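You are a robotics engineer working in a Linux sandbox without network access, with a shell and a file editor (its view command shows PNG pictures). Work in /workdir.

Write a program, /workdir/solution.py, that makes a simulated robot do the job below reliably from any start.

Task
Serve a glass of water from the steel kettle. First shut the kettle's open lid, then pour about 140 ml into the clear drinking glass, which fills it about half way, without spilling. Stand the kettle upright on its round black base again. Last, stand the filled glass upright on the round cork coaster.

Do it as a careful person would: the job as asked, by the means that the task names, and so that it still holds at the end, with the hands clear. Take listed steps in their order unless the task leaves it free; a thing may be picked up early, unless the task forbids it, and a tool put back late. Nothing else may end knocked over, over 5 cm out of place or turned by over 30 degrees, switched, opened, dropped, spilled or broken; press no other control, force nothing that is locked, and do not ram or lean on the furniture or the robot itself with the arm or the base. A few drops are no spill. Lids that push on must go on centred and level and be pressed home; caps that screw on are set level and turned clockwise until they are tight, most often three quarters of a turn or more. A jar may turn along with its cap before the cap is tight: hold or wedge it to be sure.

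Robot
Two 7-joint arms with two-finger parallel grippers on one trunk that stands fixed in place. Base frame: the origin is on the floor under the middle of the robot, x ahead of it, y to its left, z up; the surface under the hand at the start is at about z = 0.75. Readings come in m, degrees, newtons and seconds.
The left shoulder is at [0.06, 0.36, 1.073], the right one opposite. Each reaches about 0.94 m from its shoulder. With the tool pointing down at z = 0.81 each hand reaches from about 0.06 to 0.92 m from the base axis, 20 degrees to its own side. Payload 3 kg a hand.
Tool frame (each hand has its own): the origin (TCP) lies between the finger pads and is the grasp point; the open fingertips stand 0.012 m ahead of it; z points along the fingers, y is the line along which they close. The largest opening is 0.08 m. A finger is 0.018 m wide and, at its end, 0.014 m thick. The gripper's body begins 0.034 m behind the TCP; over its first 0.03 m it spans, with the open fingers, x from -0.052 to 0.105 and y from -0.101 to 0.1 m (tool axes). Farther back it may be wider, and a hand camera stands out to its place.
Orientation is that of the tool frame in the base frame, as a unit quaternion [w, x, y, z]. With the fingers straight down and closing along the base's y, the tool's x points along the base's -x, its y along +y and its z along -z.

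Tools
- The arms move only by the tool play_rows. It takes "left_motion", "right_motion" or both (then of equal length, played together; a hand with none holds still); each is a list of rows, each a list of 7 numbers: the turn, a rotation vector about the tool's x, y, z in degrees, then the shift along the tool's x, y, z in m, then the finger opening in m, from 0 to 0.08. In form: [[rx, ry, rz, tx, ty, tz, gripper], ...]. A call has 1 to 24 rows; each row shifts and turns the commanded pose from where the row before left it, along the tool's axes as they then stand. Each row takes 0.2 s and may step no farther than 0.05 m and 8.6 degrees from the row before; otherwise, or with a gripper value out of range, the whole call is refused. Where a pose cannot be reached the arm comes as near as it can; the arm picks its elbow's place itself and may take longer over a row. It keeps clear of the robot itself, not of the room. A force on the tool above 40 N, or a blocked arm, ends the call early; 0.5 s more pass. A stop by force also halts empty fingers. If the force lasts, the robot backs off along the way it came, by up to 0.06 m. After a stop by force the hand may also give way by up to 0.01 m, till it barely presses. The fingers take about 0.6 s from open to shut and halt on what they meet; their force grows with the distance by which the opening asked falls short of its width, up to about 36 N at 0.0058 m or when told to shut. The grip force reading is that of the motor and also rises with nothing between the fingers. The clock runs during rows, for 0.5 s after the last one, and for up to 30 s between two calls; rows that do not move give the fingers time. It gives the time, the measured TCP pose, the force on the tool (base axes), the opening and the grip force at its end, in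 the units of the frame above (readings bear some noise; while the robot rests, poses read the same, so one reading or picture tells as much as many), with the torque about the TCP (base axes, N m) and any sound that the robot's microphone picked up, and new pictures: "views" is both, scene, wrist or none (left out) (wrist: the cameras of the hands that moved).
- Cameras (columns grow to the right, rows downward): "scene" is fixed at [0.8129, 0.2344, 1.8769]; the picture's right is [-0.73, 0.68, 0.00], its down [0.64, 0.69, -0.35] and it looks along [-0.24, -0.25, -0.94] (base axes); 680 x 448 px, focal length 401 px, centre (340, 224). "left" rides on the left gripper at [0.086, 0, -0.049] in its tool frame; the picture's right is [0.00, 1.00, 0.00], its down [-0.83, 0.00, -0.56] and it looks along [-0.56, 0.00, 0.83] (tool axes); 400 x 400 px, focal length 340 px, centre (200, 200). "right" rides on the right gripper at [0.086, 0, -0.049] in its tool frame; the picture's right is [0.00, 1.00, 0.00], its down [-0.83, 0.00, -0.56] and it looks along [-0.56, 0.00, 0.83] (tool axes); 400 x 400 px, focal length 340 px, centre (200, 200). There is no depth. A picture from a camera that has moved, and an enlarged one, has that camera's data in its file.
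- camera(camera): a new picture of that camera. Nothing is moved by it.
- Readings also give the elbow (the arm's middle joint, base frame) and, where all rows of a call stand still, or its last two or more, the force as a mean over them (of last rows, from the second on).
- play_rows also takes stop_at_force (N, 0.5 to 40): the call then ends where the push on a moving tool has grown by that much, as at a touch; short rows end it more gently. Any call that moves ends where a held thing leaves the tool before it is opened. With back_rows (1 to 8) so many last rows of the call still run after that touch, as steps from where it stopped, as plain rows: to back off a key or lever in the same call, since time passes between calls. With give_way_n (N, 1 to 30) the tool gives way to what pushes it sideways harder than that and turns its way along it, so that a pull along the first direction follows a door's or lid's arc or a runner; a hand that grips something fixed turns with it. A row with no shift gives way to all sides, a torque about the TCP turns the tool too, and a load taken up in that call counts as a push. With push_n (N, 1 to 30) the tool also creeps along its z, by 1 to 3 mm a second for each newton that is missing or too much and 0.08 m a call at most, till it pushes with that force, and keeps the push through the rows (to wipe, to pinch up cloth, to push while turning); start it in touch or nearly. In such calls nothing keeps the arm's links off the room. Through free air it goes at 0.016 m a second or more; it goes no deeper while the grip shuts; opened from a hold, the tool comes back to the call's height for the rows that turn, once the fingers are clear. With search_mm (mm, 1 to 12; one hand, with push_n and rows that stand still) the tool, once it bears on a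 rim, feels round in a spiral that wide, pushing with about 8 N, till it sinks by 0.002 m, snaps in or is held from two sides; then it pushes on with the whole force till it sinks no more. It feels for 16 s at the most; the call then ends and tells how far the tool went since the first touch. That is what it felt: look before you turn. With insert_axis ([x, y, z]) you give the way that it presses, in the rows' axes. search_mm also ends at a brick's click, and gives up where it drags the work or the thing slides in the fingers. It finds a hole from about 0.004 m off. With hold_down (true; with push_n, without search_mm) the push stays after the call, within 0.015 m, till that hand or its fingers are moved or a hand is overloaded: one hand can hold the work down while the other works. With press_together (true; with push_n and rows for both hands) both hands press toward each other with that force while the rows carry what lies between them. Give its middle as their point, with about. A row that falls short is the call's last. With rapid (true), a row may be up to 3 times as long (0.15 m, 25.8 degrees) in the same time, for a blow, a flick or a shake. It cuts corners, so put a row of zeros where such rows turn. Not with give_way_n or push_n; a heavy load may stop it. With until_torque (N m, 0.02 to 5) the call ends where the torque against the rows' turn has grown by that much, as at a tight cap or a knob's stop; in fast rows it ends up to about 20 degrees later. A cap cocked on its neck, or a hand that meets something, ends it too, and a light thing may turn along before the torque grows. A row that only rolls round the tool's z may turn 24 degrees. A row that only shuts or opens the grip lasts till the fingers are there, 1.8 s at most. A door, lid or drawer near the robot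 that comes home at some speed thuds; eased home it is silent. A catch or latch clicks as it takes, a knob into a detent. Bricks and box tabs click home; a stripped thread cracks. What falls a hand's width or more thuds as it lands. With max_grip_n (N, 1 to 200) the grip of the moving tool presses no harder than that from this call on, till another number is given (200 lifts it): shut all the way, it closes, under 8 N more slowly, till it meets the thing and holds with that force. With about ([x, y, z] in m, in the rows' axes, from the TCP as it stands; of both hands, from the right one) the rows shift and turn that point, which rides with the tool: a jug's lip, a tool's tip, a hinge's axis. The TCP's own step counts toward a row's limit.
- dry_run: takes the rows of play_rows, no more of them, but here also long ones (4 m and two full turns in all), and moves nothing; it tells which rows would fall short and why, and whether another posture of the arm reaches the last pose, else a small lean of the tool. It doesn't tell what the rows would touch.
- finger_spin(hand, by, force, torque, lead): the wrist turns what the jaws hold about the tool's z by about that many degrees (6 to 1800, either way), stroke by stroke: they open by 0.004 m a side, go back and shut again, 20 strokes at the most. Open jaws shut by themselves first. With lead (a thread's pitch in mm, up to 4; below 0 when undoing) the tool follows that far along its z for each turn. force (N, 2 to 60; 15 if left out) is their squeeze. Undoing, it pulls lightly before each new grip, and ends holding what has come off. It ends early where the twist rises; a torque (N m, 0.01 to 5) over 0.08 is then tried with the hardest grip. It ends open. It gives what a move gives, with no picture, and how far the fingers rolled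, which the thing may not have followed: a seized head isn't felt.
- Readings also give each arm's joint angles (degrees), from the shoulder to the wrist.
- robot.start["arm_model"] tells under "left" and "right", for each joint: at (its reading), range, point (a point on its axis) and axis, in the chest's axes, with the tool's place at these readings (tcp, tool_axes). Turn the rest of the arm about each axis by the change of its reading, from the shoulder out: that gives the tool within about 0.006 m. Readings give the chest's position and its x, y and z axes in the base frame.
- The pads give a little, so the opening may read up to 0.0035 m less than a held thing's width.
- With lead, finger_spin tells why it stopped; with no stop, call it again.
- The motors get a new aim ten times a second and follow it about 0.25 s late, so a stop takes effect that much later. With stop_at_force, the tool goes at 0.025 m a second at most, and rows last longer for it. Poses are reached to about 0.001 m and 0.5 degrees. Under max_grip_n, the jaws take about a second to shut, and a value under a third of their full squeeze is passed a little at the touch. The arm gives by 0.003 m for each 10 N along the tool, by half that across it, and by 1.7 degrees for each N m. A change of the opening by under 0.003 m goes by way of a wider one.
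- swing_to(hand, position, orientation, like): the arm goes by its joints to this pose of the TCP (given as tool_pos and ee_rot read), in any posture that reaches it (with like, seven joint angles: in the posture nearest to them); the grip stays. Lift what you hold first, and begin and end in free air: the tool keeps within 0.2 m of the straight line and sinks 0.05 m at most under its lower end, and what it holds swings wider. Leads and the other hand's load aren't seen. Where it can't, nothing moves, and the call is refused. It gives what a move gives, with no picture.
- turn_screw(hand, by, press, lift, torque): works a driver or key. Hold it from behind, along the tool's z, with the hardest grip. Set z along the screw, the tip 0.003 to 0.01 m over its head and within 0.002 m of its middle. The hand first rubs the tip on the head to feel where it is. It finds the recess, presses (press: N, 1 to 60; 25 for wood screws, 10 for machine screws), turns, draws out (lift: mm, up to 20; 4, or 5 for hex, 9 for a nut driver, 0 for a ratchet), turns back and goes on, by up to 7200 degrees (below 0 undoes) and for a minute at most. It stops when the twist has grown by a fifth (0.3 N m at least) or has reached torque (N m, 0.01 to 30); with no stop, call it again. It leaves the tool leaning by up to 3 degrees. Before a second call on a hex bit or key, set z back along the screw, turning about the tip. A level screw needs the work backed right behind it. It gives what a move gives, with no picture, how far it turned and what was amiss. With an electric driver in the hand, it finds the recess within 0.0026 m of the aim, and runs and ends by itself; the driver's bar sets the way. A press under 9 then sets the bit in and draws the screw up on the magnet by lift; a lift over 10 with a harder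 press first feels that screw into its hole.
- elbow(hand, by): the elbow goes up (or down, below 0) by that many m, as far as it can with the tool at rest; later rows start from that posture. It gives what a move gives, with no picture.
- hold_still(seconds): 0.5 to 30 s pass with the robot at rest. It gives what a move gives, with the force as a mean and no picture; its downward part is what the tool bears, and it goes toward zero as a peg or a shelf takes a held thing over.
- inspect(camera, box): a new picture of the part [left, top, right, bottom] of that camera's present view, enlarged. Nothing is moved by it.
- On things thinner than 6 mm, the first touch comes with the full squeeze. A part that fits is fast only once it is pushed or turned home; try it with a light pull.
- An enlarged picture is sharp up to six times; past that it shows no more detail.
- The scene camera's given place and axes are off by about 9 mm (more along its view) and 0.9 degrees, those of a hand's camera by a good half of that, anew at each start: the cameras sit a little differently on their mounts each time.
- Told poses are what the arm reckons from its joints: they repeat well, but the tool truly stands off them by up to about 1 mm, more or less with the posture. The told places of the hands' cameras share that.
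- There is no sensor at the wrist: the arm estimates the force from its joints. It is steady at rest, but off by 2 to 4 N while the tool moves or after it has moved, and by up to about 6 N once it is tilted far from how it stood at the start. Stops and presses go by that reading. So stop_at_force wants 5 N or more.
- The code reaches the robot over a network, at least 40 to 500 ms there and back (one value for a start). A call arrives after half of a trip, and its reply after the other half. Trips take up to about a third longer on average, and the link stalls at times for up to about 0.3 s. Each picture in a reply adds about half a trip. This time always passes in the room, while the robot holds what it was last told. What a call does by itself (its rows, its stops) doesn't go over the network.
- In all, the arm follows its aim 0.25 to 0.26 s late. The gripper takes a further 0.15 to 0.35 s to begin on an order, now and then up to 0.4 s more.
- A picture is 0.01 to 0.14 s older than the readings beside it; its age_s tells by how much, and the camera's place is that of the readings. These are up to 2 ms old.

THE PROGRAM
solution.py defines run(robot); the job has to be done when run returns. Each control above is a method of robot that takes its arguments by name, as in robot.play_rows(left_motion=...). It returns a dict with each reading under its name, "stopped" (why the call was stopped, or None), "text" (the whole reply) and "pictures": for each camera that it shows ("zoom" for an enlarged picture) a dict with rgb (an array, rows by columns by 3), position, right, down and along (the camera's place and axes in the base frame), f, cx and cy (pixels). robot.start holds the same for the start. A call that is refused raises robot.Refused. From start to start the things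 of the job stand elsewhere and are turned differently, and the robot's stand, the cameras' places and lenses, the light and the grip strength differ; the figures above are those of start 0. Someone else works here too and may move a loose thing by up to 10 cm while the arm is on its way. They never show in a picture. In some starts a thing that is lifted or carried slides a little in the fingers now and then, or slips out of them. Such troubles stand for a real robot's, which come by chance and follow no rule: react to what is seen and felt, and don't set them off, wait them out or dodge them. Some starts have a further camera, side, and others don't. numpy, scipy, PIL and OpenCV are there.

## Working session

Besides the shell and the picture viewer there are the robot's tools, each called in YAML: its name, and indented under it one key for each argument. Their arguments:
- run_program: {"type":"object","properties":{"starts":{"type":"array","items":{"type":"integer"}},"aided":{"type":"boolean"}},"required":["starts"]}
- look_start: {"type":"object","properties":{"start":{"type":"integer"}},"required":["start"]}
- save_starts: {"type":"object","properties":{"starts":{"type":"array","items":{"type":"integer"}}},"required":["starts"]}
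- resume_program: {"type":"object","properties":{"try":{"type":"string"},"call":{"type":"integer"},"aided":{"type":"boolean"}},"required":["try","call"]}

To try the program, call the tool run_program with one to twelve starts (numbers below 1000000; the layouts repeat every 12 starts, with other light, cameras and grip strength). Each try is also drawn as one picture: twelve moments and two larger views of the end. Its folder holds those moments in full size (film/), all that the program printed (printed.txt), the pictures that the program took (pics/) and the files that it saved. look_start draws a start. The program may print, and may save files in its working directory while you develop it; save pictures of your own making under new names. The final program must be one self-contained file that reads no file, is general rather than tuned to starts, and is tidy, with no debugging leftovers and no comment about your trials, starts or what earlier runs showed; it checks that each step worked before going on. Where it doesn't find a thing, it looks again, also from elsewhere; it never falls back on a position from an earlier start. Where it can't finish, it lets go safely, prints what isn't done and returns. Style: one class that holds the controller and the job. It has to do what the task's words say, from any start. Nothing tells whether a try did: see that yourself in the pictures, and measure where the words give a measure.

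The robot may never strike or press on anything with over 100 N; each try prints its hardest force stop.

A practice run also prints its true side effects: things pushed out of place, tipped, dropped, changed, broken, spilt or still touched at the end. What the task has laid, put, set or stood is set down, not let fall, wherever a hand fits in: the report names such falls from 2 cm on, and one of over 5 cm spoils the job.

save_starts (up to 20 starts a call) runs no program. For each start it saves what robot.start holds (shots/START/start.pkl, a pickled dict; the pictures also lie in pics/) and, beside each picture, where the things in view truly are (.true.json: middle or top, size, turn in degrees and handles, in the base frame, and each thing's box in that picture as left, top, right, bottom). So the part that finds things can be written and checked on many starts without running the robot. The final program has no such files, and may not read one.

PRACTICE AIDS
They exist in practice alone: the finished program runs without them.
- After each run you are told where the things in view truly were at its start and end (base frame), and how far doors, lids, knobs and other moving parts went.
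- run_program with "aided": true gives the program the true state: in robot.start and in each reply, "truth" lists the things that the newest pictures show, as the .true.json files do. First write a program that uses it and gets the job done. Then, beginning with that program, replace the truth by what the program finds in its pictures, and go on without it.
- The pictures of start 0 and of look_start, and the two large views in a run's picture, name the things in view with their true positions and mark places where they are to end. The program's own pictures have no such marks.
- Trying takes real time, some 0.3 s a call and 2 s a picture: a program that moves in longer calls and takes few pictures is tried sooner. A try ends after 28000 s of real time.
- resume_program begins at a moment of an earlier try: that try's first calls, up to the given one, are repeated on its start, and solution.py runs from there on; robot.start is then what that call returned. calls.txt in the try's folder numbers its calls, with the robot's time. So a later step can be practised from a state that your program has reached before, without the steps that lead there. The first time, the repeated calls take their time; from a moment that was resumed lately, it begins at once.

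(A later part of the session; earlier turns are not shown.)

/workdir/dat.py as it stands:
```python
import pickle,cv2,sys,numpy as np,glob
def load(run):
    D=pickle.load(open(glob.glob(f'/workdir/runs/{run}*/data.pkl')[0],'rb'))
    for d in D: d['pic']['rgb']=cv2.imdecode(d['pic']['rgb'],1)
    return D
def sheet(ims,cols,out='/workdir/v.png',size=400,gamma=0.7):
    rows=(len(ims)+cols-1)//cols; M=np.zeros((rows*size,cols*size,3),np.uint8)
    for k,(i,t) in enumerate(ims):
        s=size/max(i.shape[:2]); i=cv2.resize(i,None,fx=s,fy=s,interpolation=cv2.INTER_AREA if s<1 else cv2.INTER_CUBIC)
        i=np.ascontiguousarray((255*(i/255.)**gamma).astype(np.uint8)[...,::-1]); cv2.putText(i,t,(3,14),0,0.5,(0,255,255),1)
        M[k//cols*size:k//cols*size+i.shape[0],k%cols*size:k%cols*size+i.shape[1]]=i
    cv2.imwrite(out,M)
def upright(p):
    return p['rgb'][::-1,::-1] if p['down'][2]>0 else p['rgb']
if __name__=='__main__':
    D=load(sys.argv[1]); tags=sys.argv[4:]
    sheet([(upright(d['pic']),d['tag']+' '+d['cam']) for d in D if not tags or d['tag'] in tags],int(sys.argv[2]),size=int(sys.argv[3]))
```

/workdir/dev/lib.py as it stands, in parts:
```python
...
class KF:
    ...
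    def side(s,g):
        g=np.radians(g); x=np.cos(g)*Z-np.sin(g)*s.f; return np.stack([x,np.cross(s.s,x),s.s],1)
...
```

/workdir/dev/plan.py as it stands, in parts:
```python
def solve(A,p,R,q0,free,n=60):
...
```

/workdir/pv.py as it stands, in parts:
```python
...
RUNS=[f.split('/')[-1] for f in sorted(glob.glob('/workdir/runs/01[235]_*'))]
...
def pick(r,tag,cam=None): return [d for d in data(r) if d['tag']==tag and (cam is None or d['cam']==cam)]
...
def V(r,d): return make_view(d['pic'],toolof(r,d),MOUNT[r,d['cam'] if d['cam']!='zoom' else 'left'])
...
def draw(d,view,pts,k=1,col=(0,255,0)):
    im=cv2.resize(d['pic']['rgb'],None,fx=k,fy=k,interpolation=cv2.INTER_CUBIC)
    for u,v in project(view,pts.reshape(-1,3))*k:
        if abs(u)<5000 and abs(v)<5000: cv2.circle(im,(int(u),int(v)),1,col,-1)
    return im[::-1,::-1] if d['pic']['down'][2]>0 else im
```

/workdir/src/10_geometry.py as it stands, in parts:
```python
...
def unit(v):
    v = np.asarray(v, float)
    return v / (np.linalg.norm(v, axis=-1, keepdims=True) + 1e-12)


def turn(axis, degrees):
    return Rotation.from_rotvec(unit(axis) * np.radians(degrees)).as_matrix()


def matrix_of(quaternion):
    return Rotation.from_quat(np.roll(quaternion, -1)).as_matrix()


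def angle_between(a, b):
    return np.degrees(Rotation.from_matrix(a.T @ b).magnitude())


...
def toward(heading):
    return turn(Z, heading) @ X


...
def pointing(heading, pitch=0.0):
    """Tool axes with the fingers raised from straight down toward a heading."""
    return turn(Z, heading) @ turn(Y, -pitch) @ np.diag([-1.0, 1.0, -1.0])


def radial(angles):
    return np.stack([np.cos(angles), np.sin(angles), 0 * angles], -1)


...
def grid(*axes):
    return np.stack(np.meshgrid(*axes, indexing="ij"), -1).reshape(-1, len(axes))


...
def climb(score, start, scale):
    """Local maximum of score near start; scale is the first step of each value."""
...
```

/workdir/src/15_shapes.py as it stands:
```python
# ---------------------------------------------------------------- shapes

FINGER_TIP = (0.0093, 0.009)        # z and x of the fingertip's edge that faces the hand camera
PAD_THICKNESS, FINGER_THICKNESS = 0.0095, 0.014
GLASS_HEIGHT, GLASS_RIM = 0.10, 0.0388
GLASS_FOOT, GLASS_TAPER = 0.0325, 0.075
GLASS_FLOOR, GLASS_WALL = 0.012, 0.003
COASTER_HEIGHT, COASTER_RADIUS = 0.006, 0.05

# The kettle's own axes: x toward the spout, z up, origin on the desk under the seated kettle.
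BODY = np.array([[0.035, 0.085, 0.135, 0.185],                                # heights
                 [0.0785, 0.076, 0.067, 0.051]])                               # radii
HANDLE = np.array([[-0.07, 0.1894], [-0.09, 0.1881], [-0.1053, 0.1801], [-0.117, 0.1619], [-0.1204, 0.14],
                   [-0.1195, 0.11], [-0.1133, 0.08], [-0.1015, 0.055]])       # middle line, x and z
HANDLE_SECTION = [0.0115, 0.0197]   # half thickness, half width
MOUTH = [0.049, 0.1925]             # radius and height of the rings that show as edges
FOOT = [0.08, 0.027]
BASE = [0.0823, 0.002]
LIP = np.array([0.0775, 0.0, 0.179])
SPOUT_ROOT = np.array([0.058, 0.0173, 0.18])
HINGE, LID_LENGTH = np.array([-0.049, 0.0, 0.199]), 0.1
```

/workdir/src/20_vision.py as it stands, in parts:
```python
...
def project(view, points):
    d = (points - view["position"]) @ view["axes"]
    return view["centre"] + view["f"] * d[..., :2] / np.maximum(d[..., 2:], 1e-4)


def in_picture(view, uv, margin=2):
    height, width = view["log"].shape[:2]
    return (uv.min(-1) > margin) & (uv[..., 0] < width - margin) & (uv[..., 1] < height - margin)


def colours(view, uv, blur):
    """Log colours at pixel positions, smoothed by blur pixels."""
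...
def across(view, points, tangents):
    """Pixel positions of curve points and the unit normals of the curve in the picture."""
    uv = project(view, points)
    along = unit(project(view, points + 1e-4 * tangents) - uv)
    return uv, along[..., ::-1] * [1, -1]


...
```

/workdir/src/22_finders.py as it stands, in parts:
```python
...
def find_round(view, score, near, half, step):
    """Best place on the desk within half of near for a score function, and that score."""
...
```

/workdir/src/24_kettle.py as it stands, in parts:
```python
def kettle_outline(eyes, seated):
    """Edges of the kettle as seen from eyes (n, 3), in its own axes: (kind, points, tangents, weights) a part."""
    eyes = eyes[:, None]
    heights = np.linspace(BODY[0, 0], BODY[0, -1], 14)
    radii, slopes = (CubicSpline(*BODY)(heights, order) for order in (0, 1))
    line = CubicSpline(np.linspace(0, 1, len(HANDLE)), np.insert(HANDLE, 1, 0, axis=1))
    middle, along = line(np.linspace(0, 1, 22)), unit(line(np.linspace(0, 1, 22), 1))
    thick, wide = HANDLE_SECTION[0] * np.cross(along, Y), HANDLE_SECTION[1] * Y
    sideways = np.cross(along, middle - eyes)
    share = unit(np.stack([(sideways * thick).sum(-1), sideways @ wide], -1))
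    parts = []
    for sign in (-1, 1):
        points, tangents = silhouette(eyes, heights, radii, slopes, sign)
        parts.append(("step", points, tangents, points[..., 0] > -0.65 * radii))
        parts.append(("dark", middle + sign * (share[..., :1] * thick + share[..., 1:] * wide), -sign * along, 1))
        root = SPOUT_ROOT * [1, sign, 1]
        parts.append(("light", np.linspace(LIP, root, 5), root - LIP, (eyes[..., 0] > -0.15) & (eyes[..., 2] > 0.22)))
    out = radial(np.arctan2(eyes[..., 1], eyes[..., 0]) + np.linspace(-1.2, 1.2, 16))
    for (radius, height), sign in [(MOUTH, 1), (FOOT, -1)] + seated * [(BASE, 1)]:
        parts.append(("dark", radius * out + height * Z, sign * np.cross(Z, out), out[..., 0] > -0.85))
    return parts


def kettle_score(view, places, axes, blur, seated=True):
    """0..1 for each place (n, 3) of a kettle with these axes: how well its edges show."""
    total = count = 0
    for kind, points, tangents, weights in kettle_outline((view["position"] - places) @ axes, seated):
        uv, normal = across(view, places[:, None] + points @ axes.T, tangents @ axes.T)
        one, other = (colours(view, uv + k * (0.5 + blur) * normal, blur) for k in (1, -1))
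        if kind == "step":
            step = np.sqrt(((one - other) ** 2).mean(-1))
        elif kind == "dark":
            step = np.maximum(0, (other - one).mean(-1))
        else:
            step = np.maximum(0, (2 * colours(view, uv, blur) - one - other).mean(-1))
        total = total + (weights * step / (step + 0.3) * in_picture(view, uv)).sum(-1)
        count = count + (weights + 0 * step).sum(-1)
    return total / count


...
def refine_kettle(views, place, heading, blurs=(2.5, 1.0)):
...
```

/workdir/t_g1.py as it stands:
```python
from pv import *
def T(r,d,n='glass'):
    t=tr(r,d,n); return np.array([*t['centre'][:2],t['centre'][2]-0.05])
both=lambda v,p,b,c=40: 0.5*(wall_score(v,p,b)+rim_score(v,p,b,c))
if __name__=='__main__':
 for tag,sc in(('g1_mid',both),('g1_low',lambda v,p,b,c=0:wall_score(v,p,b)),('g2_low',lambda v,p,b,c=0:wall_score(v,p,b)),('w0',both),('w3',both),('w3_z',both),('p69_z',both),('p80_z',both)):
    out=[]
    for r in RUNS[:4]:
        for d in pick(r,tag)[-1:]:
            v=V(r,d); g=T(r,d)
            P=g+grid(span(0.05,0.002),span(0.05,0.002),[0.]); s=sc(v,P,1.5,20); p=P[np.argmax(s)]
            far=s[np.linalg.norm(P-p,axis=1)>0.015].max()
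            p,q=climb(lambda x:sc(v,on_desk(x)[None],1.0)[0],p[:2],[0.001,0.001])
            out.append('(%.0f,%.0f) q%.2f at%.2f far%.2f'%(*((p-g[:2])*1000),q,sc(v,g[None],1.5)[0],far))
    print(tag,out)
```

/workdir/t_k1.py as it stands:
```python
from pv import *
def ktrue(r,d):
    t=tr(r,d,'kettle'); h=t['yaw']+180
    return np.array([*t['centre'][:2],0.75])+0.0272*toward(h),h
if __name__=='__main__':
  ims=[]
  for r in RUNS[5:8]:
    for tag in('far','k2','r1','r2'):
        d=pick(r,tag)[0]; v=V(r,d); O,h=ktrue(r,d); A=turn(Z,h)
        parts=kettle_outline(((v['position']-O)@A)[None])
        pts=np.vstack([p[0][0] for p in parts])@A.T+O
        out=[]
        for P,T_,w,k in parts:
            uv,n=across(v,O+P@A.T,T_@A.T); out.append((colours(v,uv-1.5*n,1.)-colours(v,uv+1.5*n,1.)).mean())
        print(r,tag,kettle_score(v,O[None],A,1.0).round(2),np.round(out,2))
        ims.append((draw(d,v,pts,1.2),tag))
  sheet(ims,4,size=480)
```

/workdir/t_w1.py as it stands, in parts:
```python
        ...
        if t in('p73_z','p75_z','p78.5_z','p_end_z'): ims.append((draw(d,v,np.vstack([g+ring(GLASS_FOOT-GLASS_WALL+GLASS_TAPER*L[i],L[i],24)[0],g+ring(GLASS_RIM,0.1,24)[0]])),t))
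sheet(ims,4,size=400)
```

View /workdir/v.png

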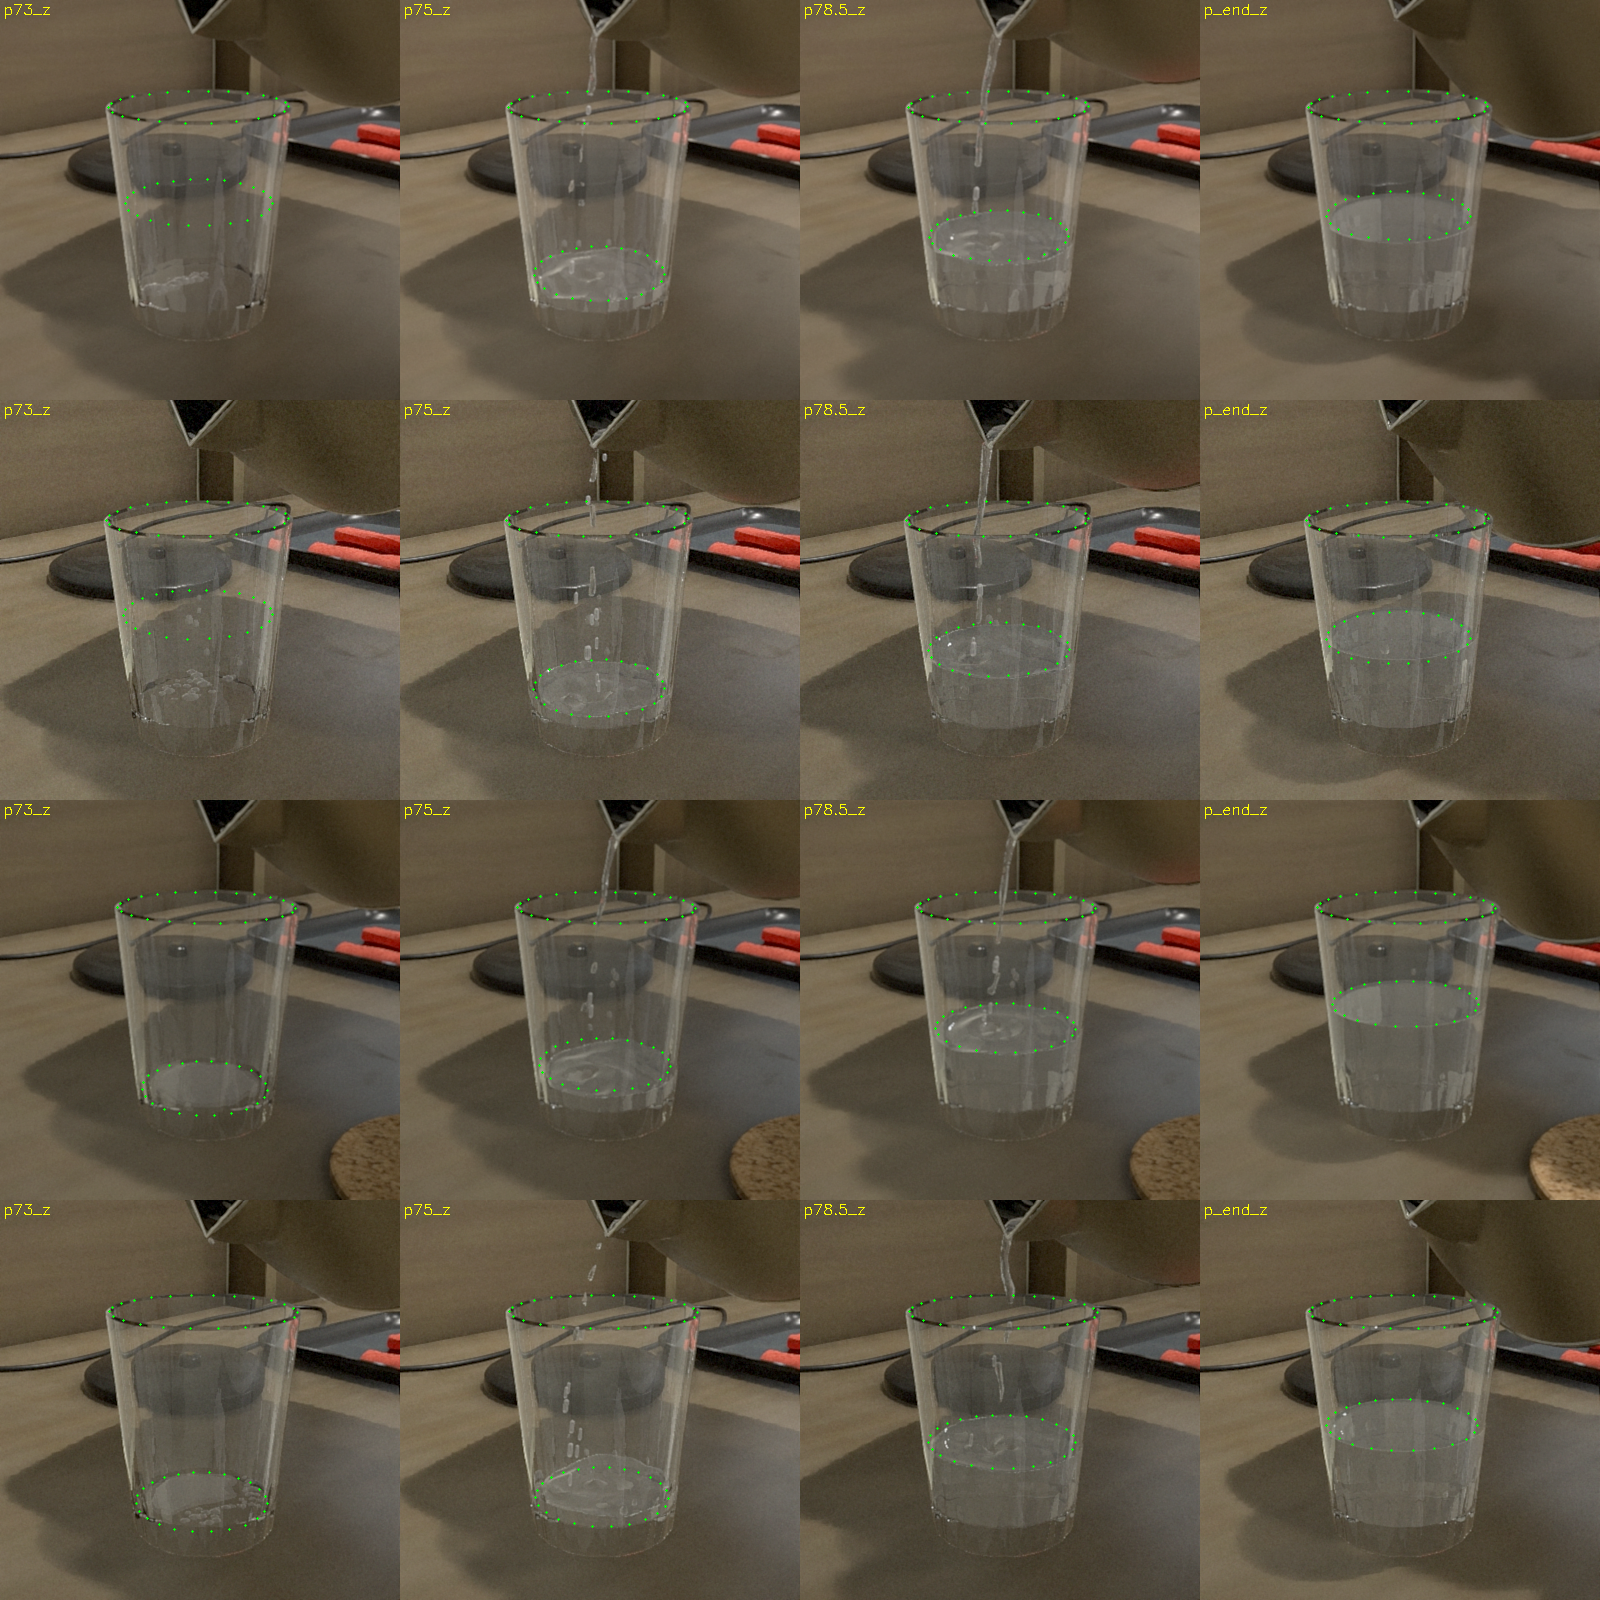

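```bash
cd /workdir && cat >> src/24_kettle.py <<'EOF'
def refine_held(view, place, axes, pivot):
    """Pose of the carried kettle near an expected one, and how well it fits; it may have swung about pivot."""
    scale = np.array([0.004] * 3 + [0.035] * 3)

    def pose(values):
        swing = Rotation.from_rotvec(values[3:]).as_matrix()
        return pivot + values[:3] + swing @ (place - pivot), swing @ axes

    def score(values, blur):
        moved, turned = pose(values)
        return kettle_score(view, moved[None], turned, blur, False)[0] - 0.002 * ((values / scale) ** 2).sum()

    values = np.zeros(6)
    for blur in (5.0, 2.5, 1.0):
        values, quality = climb(lambda v: score(v, blur), values, scale * blur / 4)
    return *pose(values), quality


EOF
cat > t_h1.py <<'EOF'
from pv import *
from t_g1 import T,both
L={}; exec(open('dev/lib.py').read(),L)
rng=np.random.default_rng(0); ims=[]
for r in RUNS[:4]:
    for t in('w2','w3','p60','p73','w4'):
        d=pick(r,t)[0]; v=V(r,d); k=L['kpose'](d)
        if k is None: print(r,t,'no truth'); continue
        O,A=k; piv=O+A@[-0.093,0.011,0.13]; out=[]
        for n in range(3):
            Q=Rotation.from_rotvec(rng.normal(0,0.04,3)).as_matrix(); dp=rng.normal(0,0.003,3); t0=time.time()
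            O1,A1=piv+dp+Q@(O-piv),Q@A
            p,R,q=refine_held(v,O1,A1,piv+dp)
            out.append('%s->%s %.1fdeg q%.2f'%(((O1+A1@LIP-O-A@LIP)*1000).round().astype(int),((p+R@LIP-O-A@LIP)*1000).round().astype(int),angle_between(R,A),q))
        print(r,t,out,'%.1fs'%(time.time()-t0))
        if r in RUNS[1:3]: ims.append((draw(d,v,np.vstack([x[1].reshape(-1,3) for x in kettle_outline(((v['position']-p)@R)[None],False)])@R.T+p),t))
sheet(ims,5,size=390)
EOF
python t_h1.py
```

```text
012_start11 w2 ['[-4 -1  2]->[-10  -2   4] 4.0deg q0.42', '[ 3 -6  8]->[ 0 -1  3] 1.6deg q0.39', '[  6   1 -17]->[0 1 3] 1.8deg q0.39'] 0.6s
012_start11 w3 ['[ 7 -3  3]->[10 -6  3] 2.5deg q0.21', '[ 2 -4  7]->[ 9 -5  4] 3.7deg q0.21', '[ 2  2 -6]->[ 9 -5  3] 2.8deg q0.21'] 0.6s
012_start11 p60 ['[ 1 -7  1]->[ 0 -1  1] 1.2deg q0.26', '[-6 11 13]->[-9 18 22] 6.9deg q0.18', '[-12   8  12]->[-6  6  1] 2.2deg q0.24'] 0.8s
012_start11 p73 ['[ -2 -11  -7]->[-1  0  2] 3.5deg q0.23', '[-2 -1 -2]->[-1  1  2] 3.9deg q0.19', '[-17   9   9]->[-14  13   3] 6.5deg q0.19'] 0.5s
012_start11 w4 ['[-18  -3  10]->[-10  -3   5] 4.4deg q0.41', '[ 1 -1 -5]->[-10  -1   5] 4.4deg q0.40', '[ 1  0 -4]->[-4  0  3] 1.9deg q0.39'] 0.5s
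013_start1 w2 ['[4 1 0]->[ 3  1 -2] 1.7deg q0.42', '[4 0 5]->[ 1  1 -1] 1.3deg q0.42', '[-12  -1   1]->[-7  2 -1] 1.6deg q0.43'] 0.6s
013_start1 w3 ['[  5   3 -15]->[ 6 -2 -1] 2.7deg q0.23', '[-9  2  9]->[-7 -3  0] 4.2deg q0.22', '[-3 -2  2]->[ 5 -4  0] 2.2deg q0.22'] 0.6s
013_start1 p60 ['[ -1 -10  -7]->[-2  1 -1] 0.5deg q0.29', '[-3  6  6]->[-3  1  0] 1.1deg q0.29', '[ -7 -11 -11]->[-5  3 -1] 1.4deg q0.27'] 0.6s
013_start1 p73 ['[10 -1  5]->[-1  1  0] 1.3deg q0.21', '[ 1 -2 -6]->[-3  3  0] 1.2deg q0.25', '[-2  3  0]->[-8  7  0] 4.5deg q0.25'] 0.8s
013_start1 w4 ['[-13   3  -8]->[-4  1 -1] 1.9deg q0.44', '[-5  0 11]->[-3  1 -1] 1.6deg q0.44', '[12 -9  4]->[ 5 -2 -1] 2.5deg q0.43'] 0.6s
013_start2 w2 ['[-7  0  1]->[-15  -3   3] 3.3deg q0.40', '[-1 -5 -8]->[-14  -3   3] 3.2deg q0.39', '[ 7 -6  6]->[-13  -3   3] 3.0deg q0.39'] 0.7s
013_start2 w3 ['[ 4 -5 -2]->[ 7 -8  2] 3.7deg q0.22', '[-6 -3 10]->[-8 -2  1] 2.9deg q0.23', '[12 -2  0]->[-6 -3  0] 3.7deg q0.23'] 0.5s
013_start2 p60 ['[16  0 -6]->[ 1 -4  1] 1.2deg q0.28', '[ 3  0 -4]->[-6  1  1] 2.1deg q0.26', '[4 1 3]->[-6  4  1] 0.9deg q0.26'] 0.6s
013_start2 p73 ['[ 11 -18  -8]->[ 3 -5  1] 1.8deg q0.20', '[-3 13  6]->[-14  10   3] 4.7deg q0.23', '[-17  -2  -1]->[-10   6   2] 4.0deg q0.22'] 0.6s
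013_start2 w4 ['[-5 -4  8]->[-10  -6   4] 2.8deg q0.40', '[ 8 -2 -9]->[-2 -2  1] 1.7deg q0.38', '[ 5 -5 -3]->[-1 -5  2] 1.5deg q0.39'] 0.6s
013_start3 w2 ['[  4 -10  17]->[-6 -3  1] 2.7deg q0.36', '[11  0  0]->[-4 -1  0] 1.7deg q0.38', '[19 -6 -4]->[ 0 -4  1] 2.7deg q0.35'] 0.5s
013_start3 w3 ['[ 5  2 -3]->[-2  2 -1] 1.0deg q0.20', '[ 4 -2 -5]->[-3 -1 -1] 2.1deg q0.21', '[-14  -1   7]->[-7  3 -1] 2.1deg q0.20'] 0.8s
013_start3 p60 ['[ 4 -1 -2]->[-2  1  0] 2.2deg q0.27', '[0 3 6]->[-2  0  0] 2.5deg q0.24', '[-7 -8 -4]->[-3  1  0] 1.5deg q0.28'] 0.6s
013_start3 p73 ['[-2  6  3]->[-6  6  1] 3.9deg q0.22', '[5 3 1]->[-4  3  1] 3.9deg q0.19', '[-4 -1  2]->[-8  8  1] 2.5deg q0.21'] 0.6s
013_start3 w4 ['[-2 -4  9]->[-6  2 -1] 0.8deg q0.32', '[18 -7  8]->[-1 -6  2] 1.2deg q0.30', '[ 3 -1 13]->[-5  2  0] 0.7deg q0.31'] 0.6s
```

View /workdir/v.png

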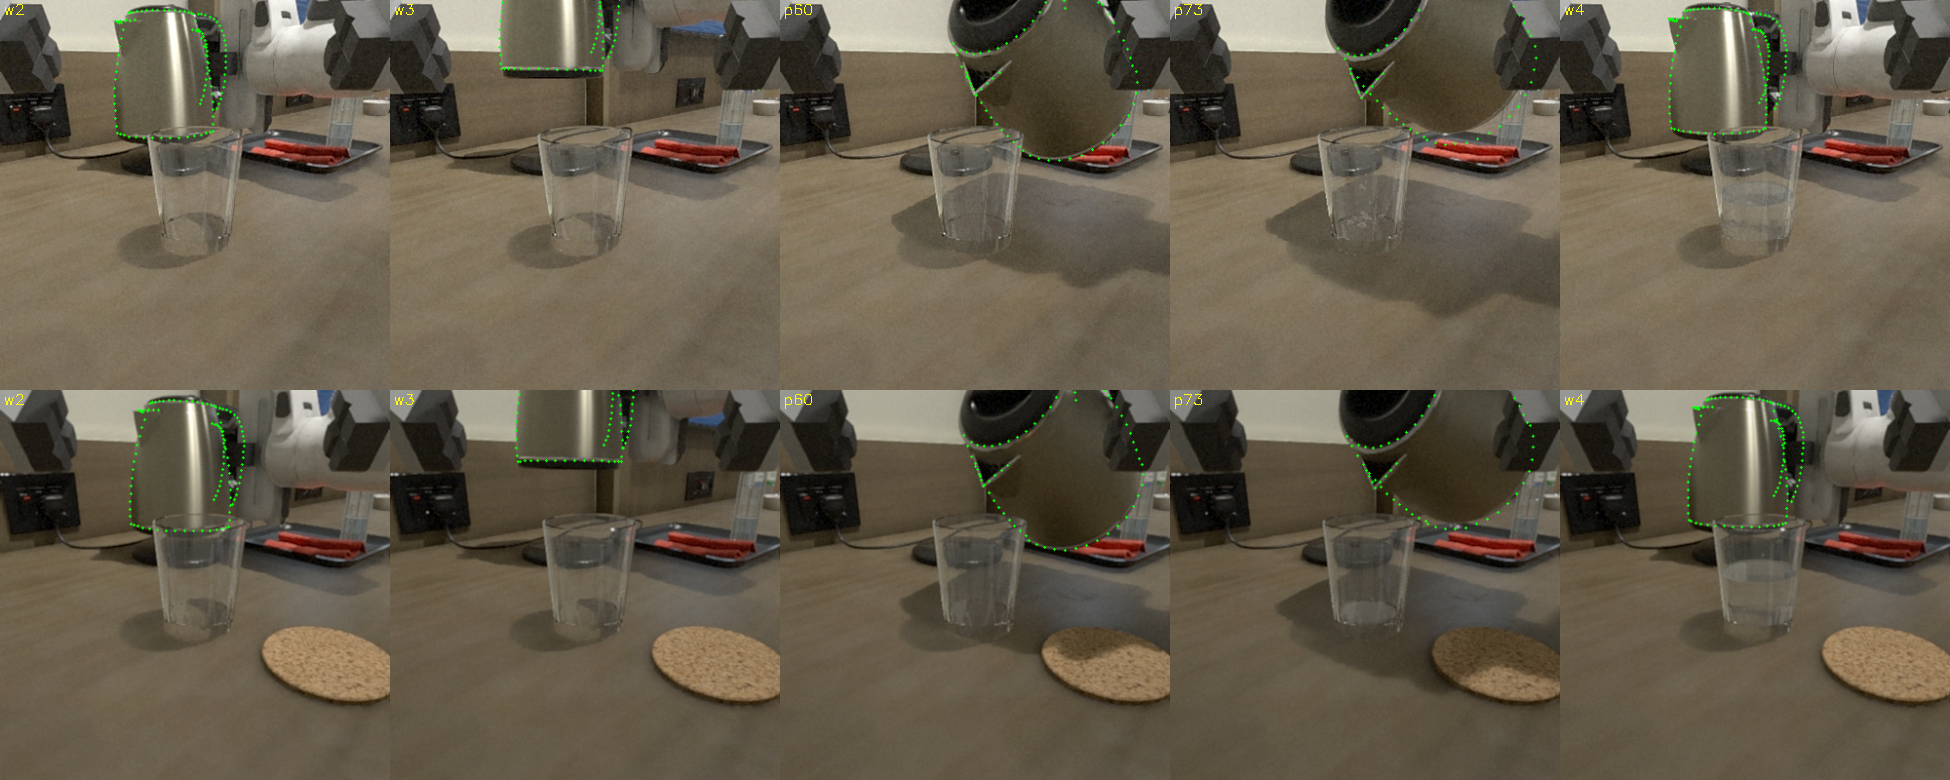

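```bash
cd /workdir && python - <<'EOF'
s=open('src/24_kettle.py').read()
s=s[:s.index('def refine_held')]
s=s.replace('''np.linspace(LIP, root, 5), root - LIP, (eyes[..., 0] > -0.15) & (eyes[..., 2] > 0.22)))''','''np.linspace(LIP, root, 8), (root - LIP)[None], (eyes[..., 0] > -0.15) & (eyes[..., 2] > 0.22)))''')
s=s.replace('''    total = count = 0
    for kind, points, tangents, weights in kettle_outline((view["position"] - places) @ axes, seated):
        uv, normal = across(view, places[:, None] + points @ axes.T, tangents @ axes.T)
''','''    total = count = 0
    outward = np.swapaxes(axes, -1, -2)
    for kind, points, tangents, weights in kettle_outline((view["position"] - places)[:, None] @ axes, seated):
        uv, normal = across(view, places[:, None] + points @ outward, tangents @ outward)
''').replace("    eyes = eyes[:, None]\n","").replace("from eyes (n, 3), in its own","from eyes (n, 1, 3), in its own")
s+='''def refine_held(view, place, axes):
    """Pose of the carried kettle near an expected one, and how well it fits; it swings about its handle."""
    pivot = place + axes @ HOLD
    spread = np.array([0.003, 0.004, 0.003, 0.08, 0.06, 0.12])
    dice = np.random.default_rng(0)

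    def poses(values):
        turned = axes @ Rotation.from_rotvec(values[:, 3:]).as_matrix()
        return pivot + values[:, :3] @ axes.T - turned @ HOLD, turned

    values = dice.normal(size=(1500, 6)) * spread * [0.4, 0.4, 0.4, 0.7, 1, 1]
    for blur in (3.0, 3.0, 2.0, 2.0, 1.5, 1.5, 1.0, 1.0, 1.0):
        quality = kettle_score(view, *poses(values), blur, False)
        best = values[np.argsort(0.003 * ((values / spread) ** 2).sum(1) - quality)[:25]]
        values = np.vstack([best, best[dice.integers(10, size=250)]
                            + 0.6 * (best[dice.integers(25, size=250)] - best[dice.integers(25, size=250)])
                            + 0.01 * blur * spread * dice.normal(size=(250, 6))])
    (place,), (axes,) = poses(best[:1])
    return place, axes, quality.max()


'''
open('src/24_kettle.py','w').write(s)
open('src/15_shapes.py','a').write("HOLD = np.array([-0.093, 0.011, 0.13])   # where the tool holds the kettle, inside the handle's loop\n")
s=open('t_h1.py').read().replace("rng.normal(0,0.04,3)","A@(rng.normal(0,1,3)*[0.03,0.04,0.08])").replace("0.003,3","0.0015,3").replace("refine_held(v,O1,A1,piv+dp)","refine_held(v,O1,A1)").replace("((v['position']-p)@R)[None]","((v['position']-p)@R)[None,None]").replace("'w2','w3','p60','p73','w4'","'w2','p60','p73','w4'").replace("sheet(ims,5","sheet(ims,4")
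open('t_h1.py','w').write(s)
EOF
python t_h1.py
```

```text
012_start11 w2 ['[-8  0  1]->[-10  -2   4] 4.0deg q0.42', '[10 -1 -7]->[-11  -2   4] 3.9deg q0.42', '[12 -4  2]->[-11  -2   4] 4.0deg q0.42'] 0.1s
012_start11 p60 ['[ 5 -6 -5]->[ 3 -2  1] 1.2deg q0.30', '[10 -1  1]->[1 0 2] 2.0deg q0.30', '[1 2 2]->[1 0 2] 1.5deg q0.30'] 0.1s
012_start11 p73 ['[-9 -2  2]->[-2  1  2] 3.6deg q0.26', '[-2 -3 -1]->[-9  8  2] 5.1deg q0.24', '[-4 -8 -5]->[-4  4  2] 1.4deg q0.24'] 0.1s
012_start11 w4 ['[-7  0 -3]->[-10  -3   5] 4.2deg q0.42', '[-25   0   8]->[-11  -2   6] 4.4deg q0.42', '[-10   3  -8]->[-11   0   4] 3.9deg q0.41'] 0.1s
013_start1 w2 ['[-25  -1   6]->[-3  1 -1] 1.3deg q0.43', '[ -3   3 -15]->[ 1  0 -1] 1.1deg q0.43', '[-8  1 -1]->[ 2  2 -3] 3.0deg q0.42'] 0.1s
013_start1 p60 ['[ 5 -7 -6]->[-2  1  0] 0.4deg q0.33', '[16  4  6]->[-1  0 -1] 0.6deg q0.33', '[-14   3   6]->[-2  1  0] 0.5deg q0.33'] 0.1s
013_start1 p73 ['[ 5 -1  0]->[-4  3  0] 1.2deg q0.27', '[-17   4   4]->[-4  3  0] 1.5deg q0.27', '[-2 -5 -5]->[-3  2  0] 1.2deg q0.28'] 0.1s
013_start1 w4 ['[ 4 -2 -1]->[ 2  0 -2] 0.7deg q0.44', '[ 3  4 -7]->[ 8  1 -3] 2.2deg q0.40', '[-7  4 -8]->[ 0  2 -2] 0.6deg q0.44'] 0.1s
013_start2 w2 ['[26 -7  4]->[-15   1   1] 3.0deg q0.39', '[10 -2 -3]->[-16  -2   3] 3.4deg q0.41', '[13 -2  0]->[-16  -1   2] 3.1deg q0.41'] 0.1s
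013_start2 p60 ['[-26  -1  -1]->[-2 -1  2] 1.0deg q0.31', '[-12  -4  -5]->[ 0 -3  1] 1.2deg q0.32', '[22 -2  3]->[ 1 -4  1] 1.1deg q0.32'] 0.1s
013_start2 p73 ['[-9  5  5]->[-9  6  3] 4.1deg q0.27', '[ -5 -11  -7]->[-8  5  3] 3.8deg q0.27', '[ 8 -2  0]->[-7  4  3] 3.8deg q0.27'] 0.1s
013_start2 w4 ['[ 8 -3 -3]->[ 0 -4  2] 1.3deg q0.38', '[-3 -2  5]->[-10  -2   1] 2.4deg q0.41', '[ 12   2 -15]->[ 2 -3  2] 2.4deg q0.37'] 0.1s
013_start3 w2 ['[16 -3  1]->[-8 -1  0] 2.4deg q0.40', '[ 8  2 -5]->[-4  0 -1] 1.5deg q0.40', '[ 6 -2  9]->[-4  2 -2] 1.2deg q0.40'] 0.1s
013_start3 p60 ['[20  1  8]->[ 3 -4 -1] 1.7deg q0.31', '[-11   4   1]->[-4  3 -1] 1.1deg q0.31', '[  3 -12 -12]->[-2  1 -1] 1.5deg q0.31'] 0.1s
013_start3 p73 ['[-8  4  3]->[-4  3  0] 1.7deg q0.26', '[  9 -15  -8]->[-1  0  0] 0.8deg q0.26', '[ 8 -6 -3]->[-1  1  0] 2.2deg q0.26'] 0.1s
013_start3 w4 ['[12 -1 -9]->[-4  0 -2] 1.4deg q0.33', '[19 -4  4]->[-7  4 -4] 2.3deg q0.34', '[ 39 -12   2]->[-9  1 -3] 4.2deg q0.34'] 0.1s
```

```bash
cd /workdir && cat >> src/24_kettle.py <<'EOF'
def lid_angle(view, place, axes):
    """Degrees by which the lid stands open, 0 if no raised lid shows; the view must be from the kettle's side."""
    def darkness(angle):
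        frame = axes @ turn(Y, -angle)
        line = place + axes @ HINGE + np.linspace(0.055, 0.085, 8)[:, None] * frame[:, 0]
        on, over, under = (colours(view, project(view, line + offset * frame[:, 2]), 2.0).mean(-1)
                           for offset in (-0.002, 0.022, -0.04))
        return np.median(np.minimum(over, under) - on)

    angle = max(range(45, 100, 3), key=darkness)
    return angle,darkness(angle)


def base_score(view, places, blur, count=32):
    """0..1 for each place on the desk: how clearly the near half of the kettle's black base shows."""
    eyes = (view["position"] - places)[:, None]
    out = radial(np.arctan2(eyes[..., 1], eyes[..., 0]) + np.linspace(-1.6, 1.6, count))
    uv, normal = across(view, places[:, None] + BASE[0] * out + BASE[1] * Z, np.cross(Z, out))
    inner, outer = (colours(view, uv + k * (1 + blur) * normal, blur).mean(-1) for k in (1, -1))
    step = np.maximum(0, outer - inner)
    return (step / (step + 0.3) * in_picture(view, uv)).mean(-1)


def find_side_wall(view):
    """y of the foot of a light wall to the left of the desk, or None."""
    ys = np.arange(0.3, 0.8, 0.002)
    uv = project(view, grid(ys, np.linspace(0.4, 0.7, 25), [DESK])[:, [1, 0, 2]].reshape(len(ys), -1, 3))
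    blue = colours(view, uv, 1.0)[..., 2]
    steps = np.median((blue[4:] - blue[:-4]) * in_picture(view, uv[4:]), axis=1)
    return ys[2 + np.argmax(steps)],steps.max()


EOF
cat > t_l1.py <<'EOF'
from pv import *
from t_k1 import ktrue
for tag in('k2','k4','far','k1','k5'):
    out=[]
    for r in RUNS:
        for d in pick(r,tag):
            v=V(r,d); O,h=ktrue(r,d); p,hh,q=refine_kettle([v],O,h); out.append('%d %.2f'%lid_angle(v,p,turn(Z,hh)))
    print(tag,out)
out=[]
for r in RUNS[4:]:
    d=pick(r,'fing0.08','left')[0]; O,h=ktrue(r,d); y,q=find_side_wall(V(r,d)); out.append('%.3f %.2f'%(y-O[1],q))
print(out)
for tag in('k2','k1','far','w3','p60','w4'):
    out=[]
    for r in RUNS:
        for d in pick(r,tag):
            O,h=ktrue(r,pick(r,'k2')[0]); p,q=find_round(V(r,d),base_score,O+[0.02,0.01,0],(0.12,0.12),0.004); out.append('(%d,%d) %.2f'%(*((p-O)*1000)[:2],q))
    print(tag,out)
EOF
python t_l1.py
```

```text
k2 ['75 1.13', '84 0.64', '84 0.58', '84 0.59', '75 0.97', '75 0.97', '75 1.06', '75 1.02', '75 0.93', '75 0.92', '75 1.03', '75 0.89']
k4 ['84 -0.02', '99 -0.01', '99 -0.01', '99 -0.02', '54 -0.01', '54 0.03', '48 0.02', '51 0.05', '51 0.02', '54 0.03', '48 0.01', '51 0.01']
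far ['72 0.75', '72 0.91', '75 0.91', '72 0.90', '72 0.95', '72 0.89', '72 1.07', '72 0.92']
k1 ['78 0.70', '75 1.05', '72 1.23', '72 1.27']
k5 ['66 0.01', '57 -0.04', '57 -0.04', '57 -0.05']
['0.511 0.74', '0.513 0.74', '0.515 0.77', '0.523 0.74', '0.517 0.78', '0.519 0.74', '0.515 0.80', '0.511 0.73']
k2 ['(0,0) 0.48', '(-2,-3) 0.56', '(0,-3) 0.57', '(0,-4) 0.57', '(1,-2) 0.58', '(-2,-1) 0.60', '(5,0) 0.61', '(1,3) 0.58', '(1,0) 0.59', '(-1,2) 0.56', '(-3,1) 0.60', '(-1,-2) 0.57']
k1 ['(2,0) 0.61', '(-1,0) 0.65', '(-3,-3) 0.63', '(-3,-1) 0.63']
far ['(0,-3) 0.65', '(-3,0) 0.68', '(6,-3) 0.68', '(6,6) 0.70', '(3,2) 0.68', '(-1,7) 0.64', '(-6,6) 0.67', '(0,-2) 0.65']
w3 ['(7,-1) 0.48', '(-1,2) 0.53', '(0,-6) 0.54', '(4,19) 0.41']
p60 ['(8,0) 0.46', '(0,6) 0.57', '(1,-4) 0.44', '(-3,2) 0.37']
w4 ['(8,-2) 0.49', '(-4,4) 0.51', '(49,27) 0.51', '(35,27) 0.44']
```

```bash
cd /workdir && python - <<'EOF'
s=open('src/24_kettle.py').read()
s=s.replace("    return angle,darkness(angle)\n","    return angle if darkness(angle) > 0.25 else 0\n").replace("    return ys[2 + np.argmax(steps)],steps.max()\n","    return ys[2 + np.argmax(steps)] if steps.max() > 0.3 else None\n")
open('src/24_kettle.py','w').write(s)
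EOF
cat > src/18_arm.py <<'EOF'
# ---------------------------------------------------------------- arms

def arm_model(start, hand):
    told, chest, origin = start["arm_model"][hand], np.array(start["chest axes"]), np.array(start["chest position"])
    return {"at": np.array(told["at"]), "range": np.array(told["range"]),
            "points": origin + told["point"] @ chest, "axes": unit(told["axis"] @ chest),
            "tcp": origin + told["tcp"] @ chest, "tool": matrix_of(start[hand + "_ee_rot"])}


def forward(arm, angles):
    """Tool position and axes, and each joint's point and axis."""
    R, shift, points, axes = np.eye(3), np.zeros(3), [], []
    turns = Rotation.from_rotvec(arm["axes"] * np.radians(angles - arm["at"])[:, None]).as_matrix()
    for point, axis, joint in zip(arm["points"], arm["axes"], turns):
        points.append(R @ point + shift)
        axes.append(R @ axis)
        shift, R = shift + R @ (point - joint @ point), R @ joint
    return R @ arm["tcp"] + shift, R @ arm["tool"], np.array(points), np.array(axes)


def inverse(arm, pose, angles, free=1.0):
    """Joint angles near the given ones that reach a pose, or None."""
    for _ in range(60):
        p, R, points, axes = forward(arm, angles)
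        error = np.r_[pose[0] - p, 0.3 * Rotation.from_matrix(pose[1] @ R.T).as_rotvec()]
        if np.linalg.norm(error) < 5e-4:
            return angles
        J = np.r_[np.cross(axes, p - points).T, 0.3 * axes.T] * free
        change = np.degrees(J.T @ np.linalg.solve(J @ J.T + 4e-4 * np.eye(6), error))
        angles = np.clip(angles + change * 20 / max(20, abs(change).max()), *(arm["range"] + [3, -3]).T)
    return None


def leftmost(arm, angles):
    """Largest y that the elbow, forearm, wrist, gripper or camera takes up."""
    p, R, points, axes = forward(arm, angles)
    hand = p + np.array([[0, 0.075, -0.06], [0, -0.075, -0.06], [0.086, 0, -0.05]]) @ R.T
    return max(points[3, 1] + 0.07 + 0.065 * abs(axes[3, 1]), points[4, 1] + 0.07,
               p[1] - 0.2 * R[1, 2] + 0.06, hand[:, 1].max() + 0.03)


def posture(arm, pose, seed, wall):
    """Joint angles for a pose with the elbow off the wall and the joints off their limits, and their cost."""
    first = inverse(arm, pose, np.array(seed, float))
    if first is None:
        return None, np.inf
    choices = [first]
    for sign in (-1, 1):
        angles = first
        for _ in range(6):
            angles = inverse(arm, pose, angles + sign * np.array([8, 0, -8, 0, 0, 0, 0]), np.arange(7) > 0)
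            if angles is None:
                break
            choices.append(angles)

    def cost(angles):
        room = abs(angles[:, None] - arm["range"]).min(1)
        return (((angles[2] - seed[2]) / 40) ** 2 + (np.maximum(0, 15 - room) ** 2).sum() / 100
                + (max(0, leftmost(arm, angles) + 0.07 - wall) / 0.02) ** 2)

    best = min(choices, key=cost)
    return best, cost(best)


EOF
cat > t_p1.py <<'EOF'
from pv import *
from t_k1 import ktrue
st=pickle.load(open('shots/0/start.pkl','rb')); A={h:arm_model(st,h) for h in('left','right')}
print(A['left']['range'].T)
SIDE=np.array([[-1,0,0],[0,0,-1],[0,-1,0.]]); CAM=np.array([0.086,0,-0.049])
def pour(G,th,h,hd=95):
    Rk=turn(Z,hd)@turn(Y,th); lip=G+(0.1+h)*Z-0.018*toward(hd); return lip+Rk@(HOLD-LIP),Rk@SIDE
for By in(0.035,0.085):
  for dy in(0.12,0.16,0.20):
    row=[]
    for gx in(0.54,0.58,0.62,0.66,0.70,0.74):
        G=np.array([gx,By+dy,0.75]); q=np.array([15,40,0,105,-140,65,60.]); m=99
        for th,h in((0,.19),(30,.1),(55,.045),(70,.03),(85,.03)):
            q=inverse(A['right'],pour(G,th,h),q)
            if q is None: m=-1; break
            m=min(m,abs(q[:,None]-A['right']['range']).min())
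        R=pointing(-45,35); W=G-0.28*toward(-45)+0.15*Z-R@CAM
        qw,c=posture(A['left'],(W,R),[0,0,0,150,85,20,-120],By+0.515)
        row.append('%.2f: R%3.0f L%5.1f'%(gx,m,c))
    print(By,dy,' | '.join(row))
G=np.array([0.63,0.195,0.75]); R=pointing(-45,35); W=G-0.28*toward(-45)+0.15*Z-R@CAM
for seed in([0,0,0,150,85,20,-120],[0,20,0,120,0,60,-45],[0,0,0,140,40,45,-80]):
  for dz in(0,0.17):
    q,c=posture(A['left'],(W+dz*Z,R),seed,0.55); print(q if q is None else q.round(),c,q is None or leftmost(A['left'],q))
for r in RUNS[:4]:
    ds=[pick(r,t)[0] for t in('r1','r2','r3')]; O,h=ktrue(r,ds[1]); vs=[V(r,d) for d in ds]; o=[]
    for use in([0,1],[1],[2],[1,2],[0,1,2]):
        p,hh,q=refine_kettle([vs[i] for i in use],O+[0.002,-0.002,0],h+1,(3.0,1.5)); o.append('%s q%.2f'%(((p-0.093*toward(hh)-O+0.093*toward(h))[:2]*1000).round(1),q))
    print(o)
EOF
python t_p1.py; python - <<'EOF'
import pickle,numpy as np
L=pickle.load(open('/workdir/runs/013_start2/log.pkl','rb'))
for o in L[::4]: print(round(o['t']),o['left_joint angles'],o['right_joint angles'])
EOF
```

```text
[[-164.  -99. -164.    6. -164.  -33. -209.]
 [ 164.   99.  164.  174.  164.  179.  119.]]
0.035 0.12 0.54: R 27 L  0.7 | 0.58: R 23 L  0.0 | 0.62: R 20 L  0.0 | 0.66: R 18 L  0.0 | 0.70: R 16 L  0.0 | 0.74: R 15 L  0.0
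0.035 0.16 0.54: R 30 L  0.9 | 0.58: R 27 L  0.1 | 0.62: R 24 L  0.1 | 0.66: R 22 L  0.1 | 0.70: R 20 L  0.0 | 0.74: R 18 L  0.0
0.035 0.2 0.54: R 33 L  2.4 | 0.58: R 30 L  1.5 | 0.62: R 27 L  1.5 | 0.66: R 25 L  1.5 | 0.70: R 23 L  1.5 | 0.74: R 22 L  1.5
0.085 0.12 0.54: R 31 L  0.9 | 0.58: R 27 L  0.1 | 0.62: R 25 L  0.0 | 0.66: R 22 L  0.0 | 0.70: R 21 L  0.0 | 0.74: R 19 L  0.0
0.085 0.16 0.54: R 33 L  0.9 | 0.58: R 30 L  0.1 | 0.62: R 28 L  0.0 | 0.66: R 26 L  0.0 | 0.70: R 24 L  0.0 | 0.74: R 23 L  0.0
0.085 0.2 0.54: R 36 L  2.1 | 0.58: R 33 L  1.5 | 0.62: R 30 L  1.5 | 0.66: R 28 L  1.5 | 0.70: R 27 L  1.5 | 0.74: R 26 L  1.5
[  -5.   -3.   11.  153.   86.   22. -119.] 0.13619830694908663 0.4850701985605491
[-11. -28.  10. 153.  49.  40. -80.] 0.0688904010629508 0.46474358677026784
[  -0.   -3.    6.  153.   86.   22. -119.] 0.13038258029631078 0.4866692437406867
[ -6. -28.   6. 153.  47.  38. -78.] 0.02037052053786257 0.47880136917295324
[  -3.   -3.    8.  153.   86.   22. -119.] 0.12823520960793694 0.48583261743168915
[ -9. -28.   9. 153.  48.  39. -80.] 0.04522373604196095 0.47064324619093173
['[-1.5  0.5] q0.47', '[-0.4  1. ] q0.53', '[-1.2 -0.9] q0.27', '[0.6 1.3] q0.39', '[-1.2  0.5] q0.40']
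['[ 1.3 -3.1] q0.44', '[ 7.5 -2.4] q0.47', '[4.1 1.8] q0.28', '[-1.7 -3.7] q0.38', '[ 0.6 -3. ] q0.38']
['[ 0.2 -2.2] q0.49', '[-0.3 -1.9] q0.55', '[ 1.2 -2.2] q0.29', '[-0.5 -1.8] q0.42', '[-0.3 -2. ] q0.43']
['[-1.6 -2.6] q0.47', '[ 0.8 -1.6] q0.55', '[ 1.3 -1.3] q0.28', '[ 0.5 -1.4] q0.41', '[-3.  -2.7] q0.40']
8 [-5.4, -18.5, -1.6, 119.7, -0.5, 78.9, -6.9] [21.6, -35.4, 10.1, 132.9, 5.9, 82.1, 29.1]
18 [20.0, 17.2, 10.1, 91.5, -9.9, 63.4, 39.0] [-0.8, -36.8, -17.4, 139.9, -10.8, 75.8, 17.8]
29 [9.7, 33.7, 10.9, 86.8, -26.5, 16.6, 24.1] [-0.8, -36.8, -17.5, 139.9, -10.8, 75.8, 17.8]
40 [-8.0, 4.6, 4.0, 132.3, -0.4, 43.2, 86.0] [-0.8, -36.8, -17.4, 139.9, -10.8, 75.8, 17.8]
48 [-12.5, 21.4, 3.3, 132.7, -2.4, 25.5, 82.8] [-0.8, -36.8, -17.4, 139.9, -10.8, 75.8, 17.8]
58 [-10.6, 30.9, 21.5, 118.8, -19.2, 33.5, 24.2] [-0.8, -36.8, -17.4, 139.9, -10.8, 75.8, 17.8]
66 [-16.2, -2.8, 13.0, 152.0, 78.9, 26.7, -120.0] [-0.8, -36.8, -17.4, 139.9, -10.8, 75.8, 17.8]
78 [-16.2, -2.8, 13.0, 152.0, 78.7, 26.7, -119.7] [5.9, 54.9, 33.8, 98.3, -152.2, 74.6, 51.6]
94 [-16.2, -2.8, 13.0, 152.0, 78.7, 26.7, -119.7] [9.6, 46.7, 26.8, 86.9, -144.0, 57.6, 46.6]
106 [-16.2, -2.8, 13.0, 152.0, 78.7, 26.7, -119.7] [24.1, 32.4, 26.3, 109.0, -135.6, 68.2, -12.4]
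116 [-16.2, -2.8, 13.0, 152.0, 78.7, 26.7, -119.7] [25.2, 32.2, 26.0, 107.4, -134.4, 67.2, -18.5]
125 [-16.2, -2.8, 13.0, 152.0, 78.7, 26.7, -119.7] [26.4, 32.6, 25.7, 105.7, -133.3, 66.9, -24.1]
134 [-16.2, -2.8, 13.0, 152.0, 78.7, 26.7, -119.7] [27.4, 32.7, 25.5, 104.4, -132.2, 66.5, -29.0]
142 [-16.2, -2.8, 13.0, 152.0, 78.7, 26.7, -119.7] [28.2, 33.2, 25.1, 102.9, -132.0, 65.9, -33.2]
156 [-16.2, -2.8, 13.0, 152.0, 78.7, 26.7, -119.7] [12.1, 56.5, 24.7, 82.7, -149.2, 62.1, 51.2]
162 [-16.2, -2.8, 13.0, 152.0, 78.7, 26.7, -119.7] [13.0, 59.7, 23.6, 81.1, -150.0, 62.4, 52.4]
167 [-16.2, -2.8, 13.0, 152.0, 78.7, 26.7, -119.7] [12.2, 60.2, 24.9, 80.9, -150.2, 63.0, 51.6]
177 [-16.2, -2.8, 12.9, 152.0, 78.7, 26.7, -119.7] [-2.3, -36.5, -16.3, 140.1, -9.9, 75.3, 16.9]
185 [-41.7, 14.1, 54.9, 127.1, -16.3, 46.0, 23.7] [-2.3, -36.5, -16.2, 140.1, -9.9, 75.3, 16.9]
193 [-26.2, 36.1, 37.4, 117.4, -35.8, 38.2, 34.8] [-2.3, -36.5, -16.2, 140.1, -9.9, 75.3, 16.9]
200 [-29.6, 22.5, 42.6, 139.4, -33.6, 27.5, 41.1] [-2.3, -36.5, -16.2, 140.1, -9.9, 75.3, 16.9]
```

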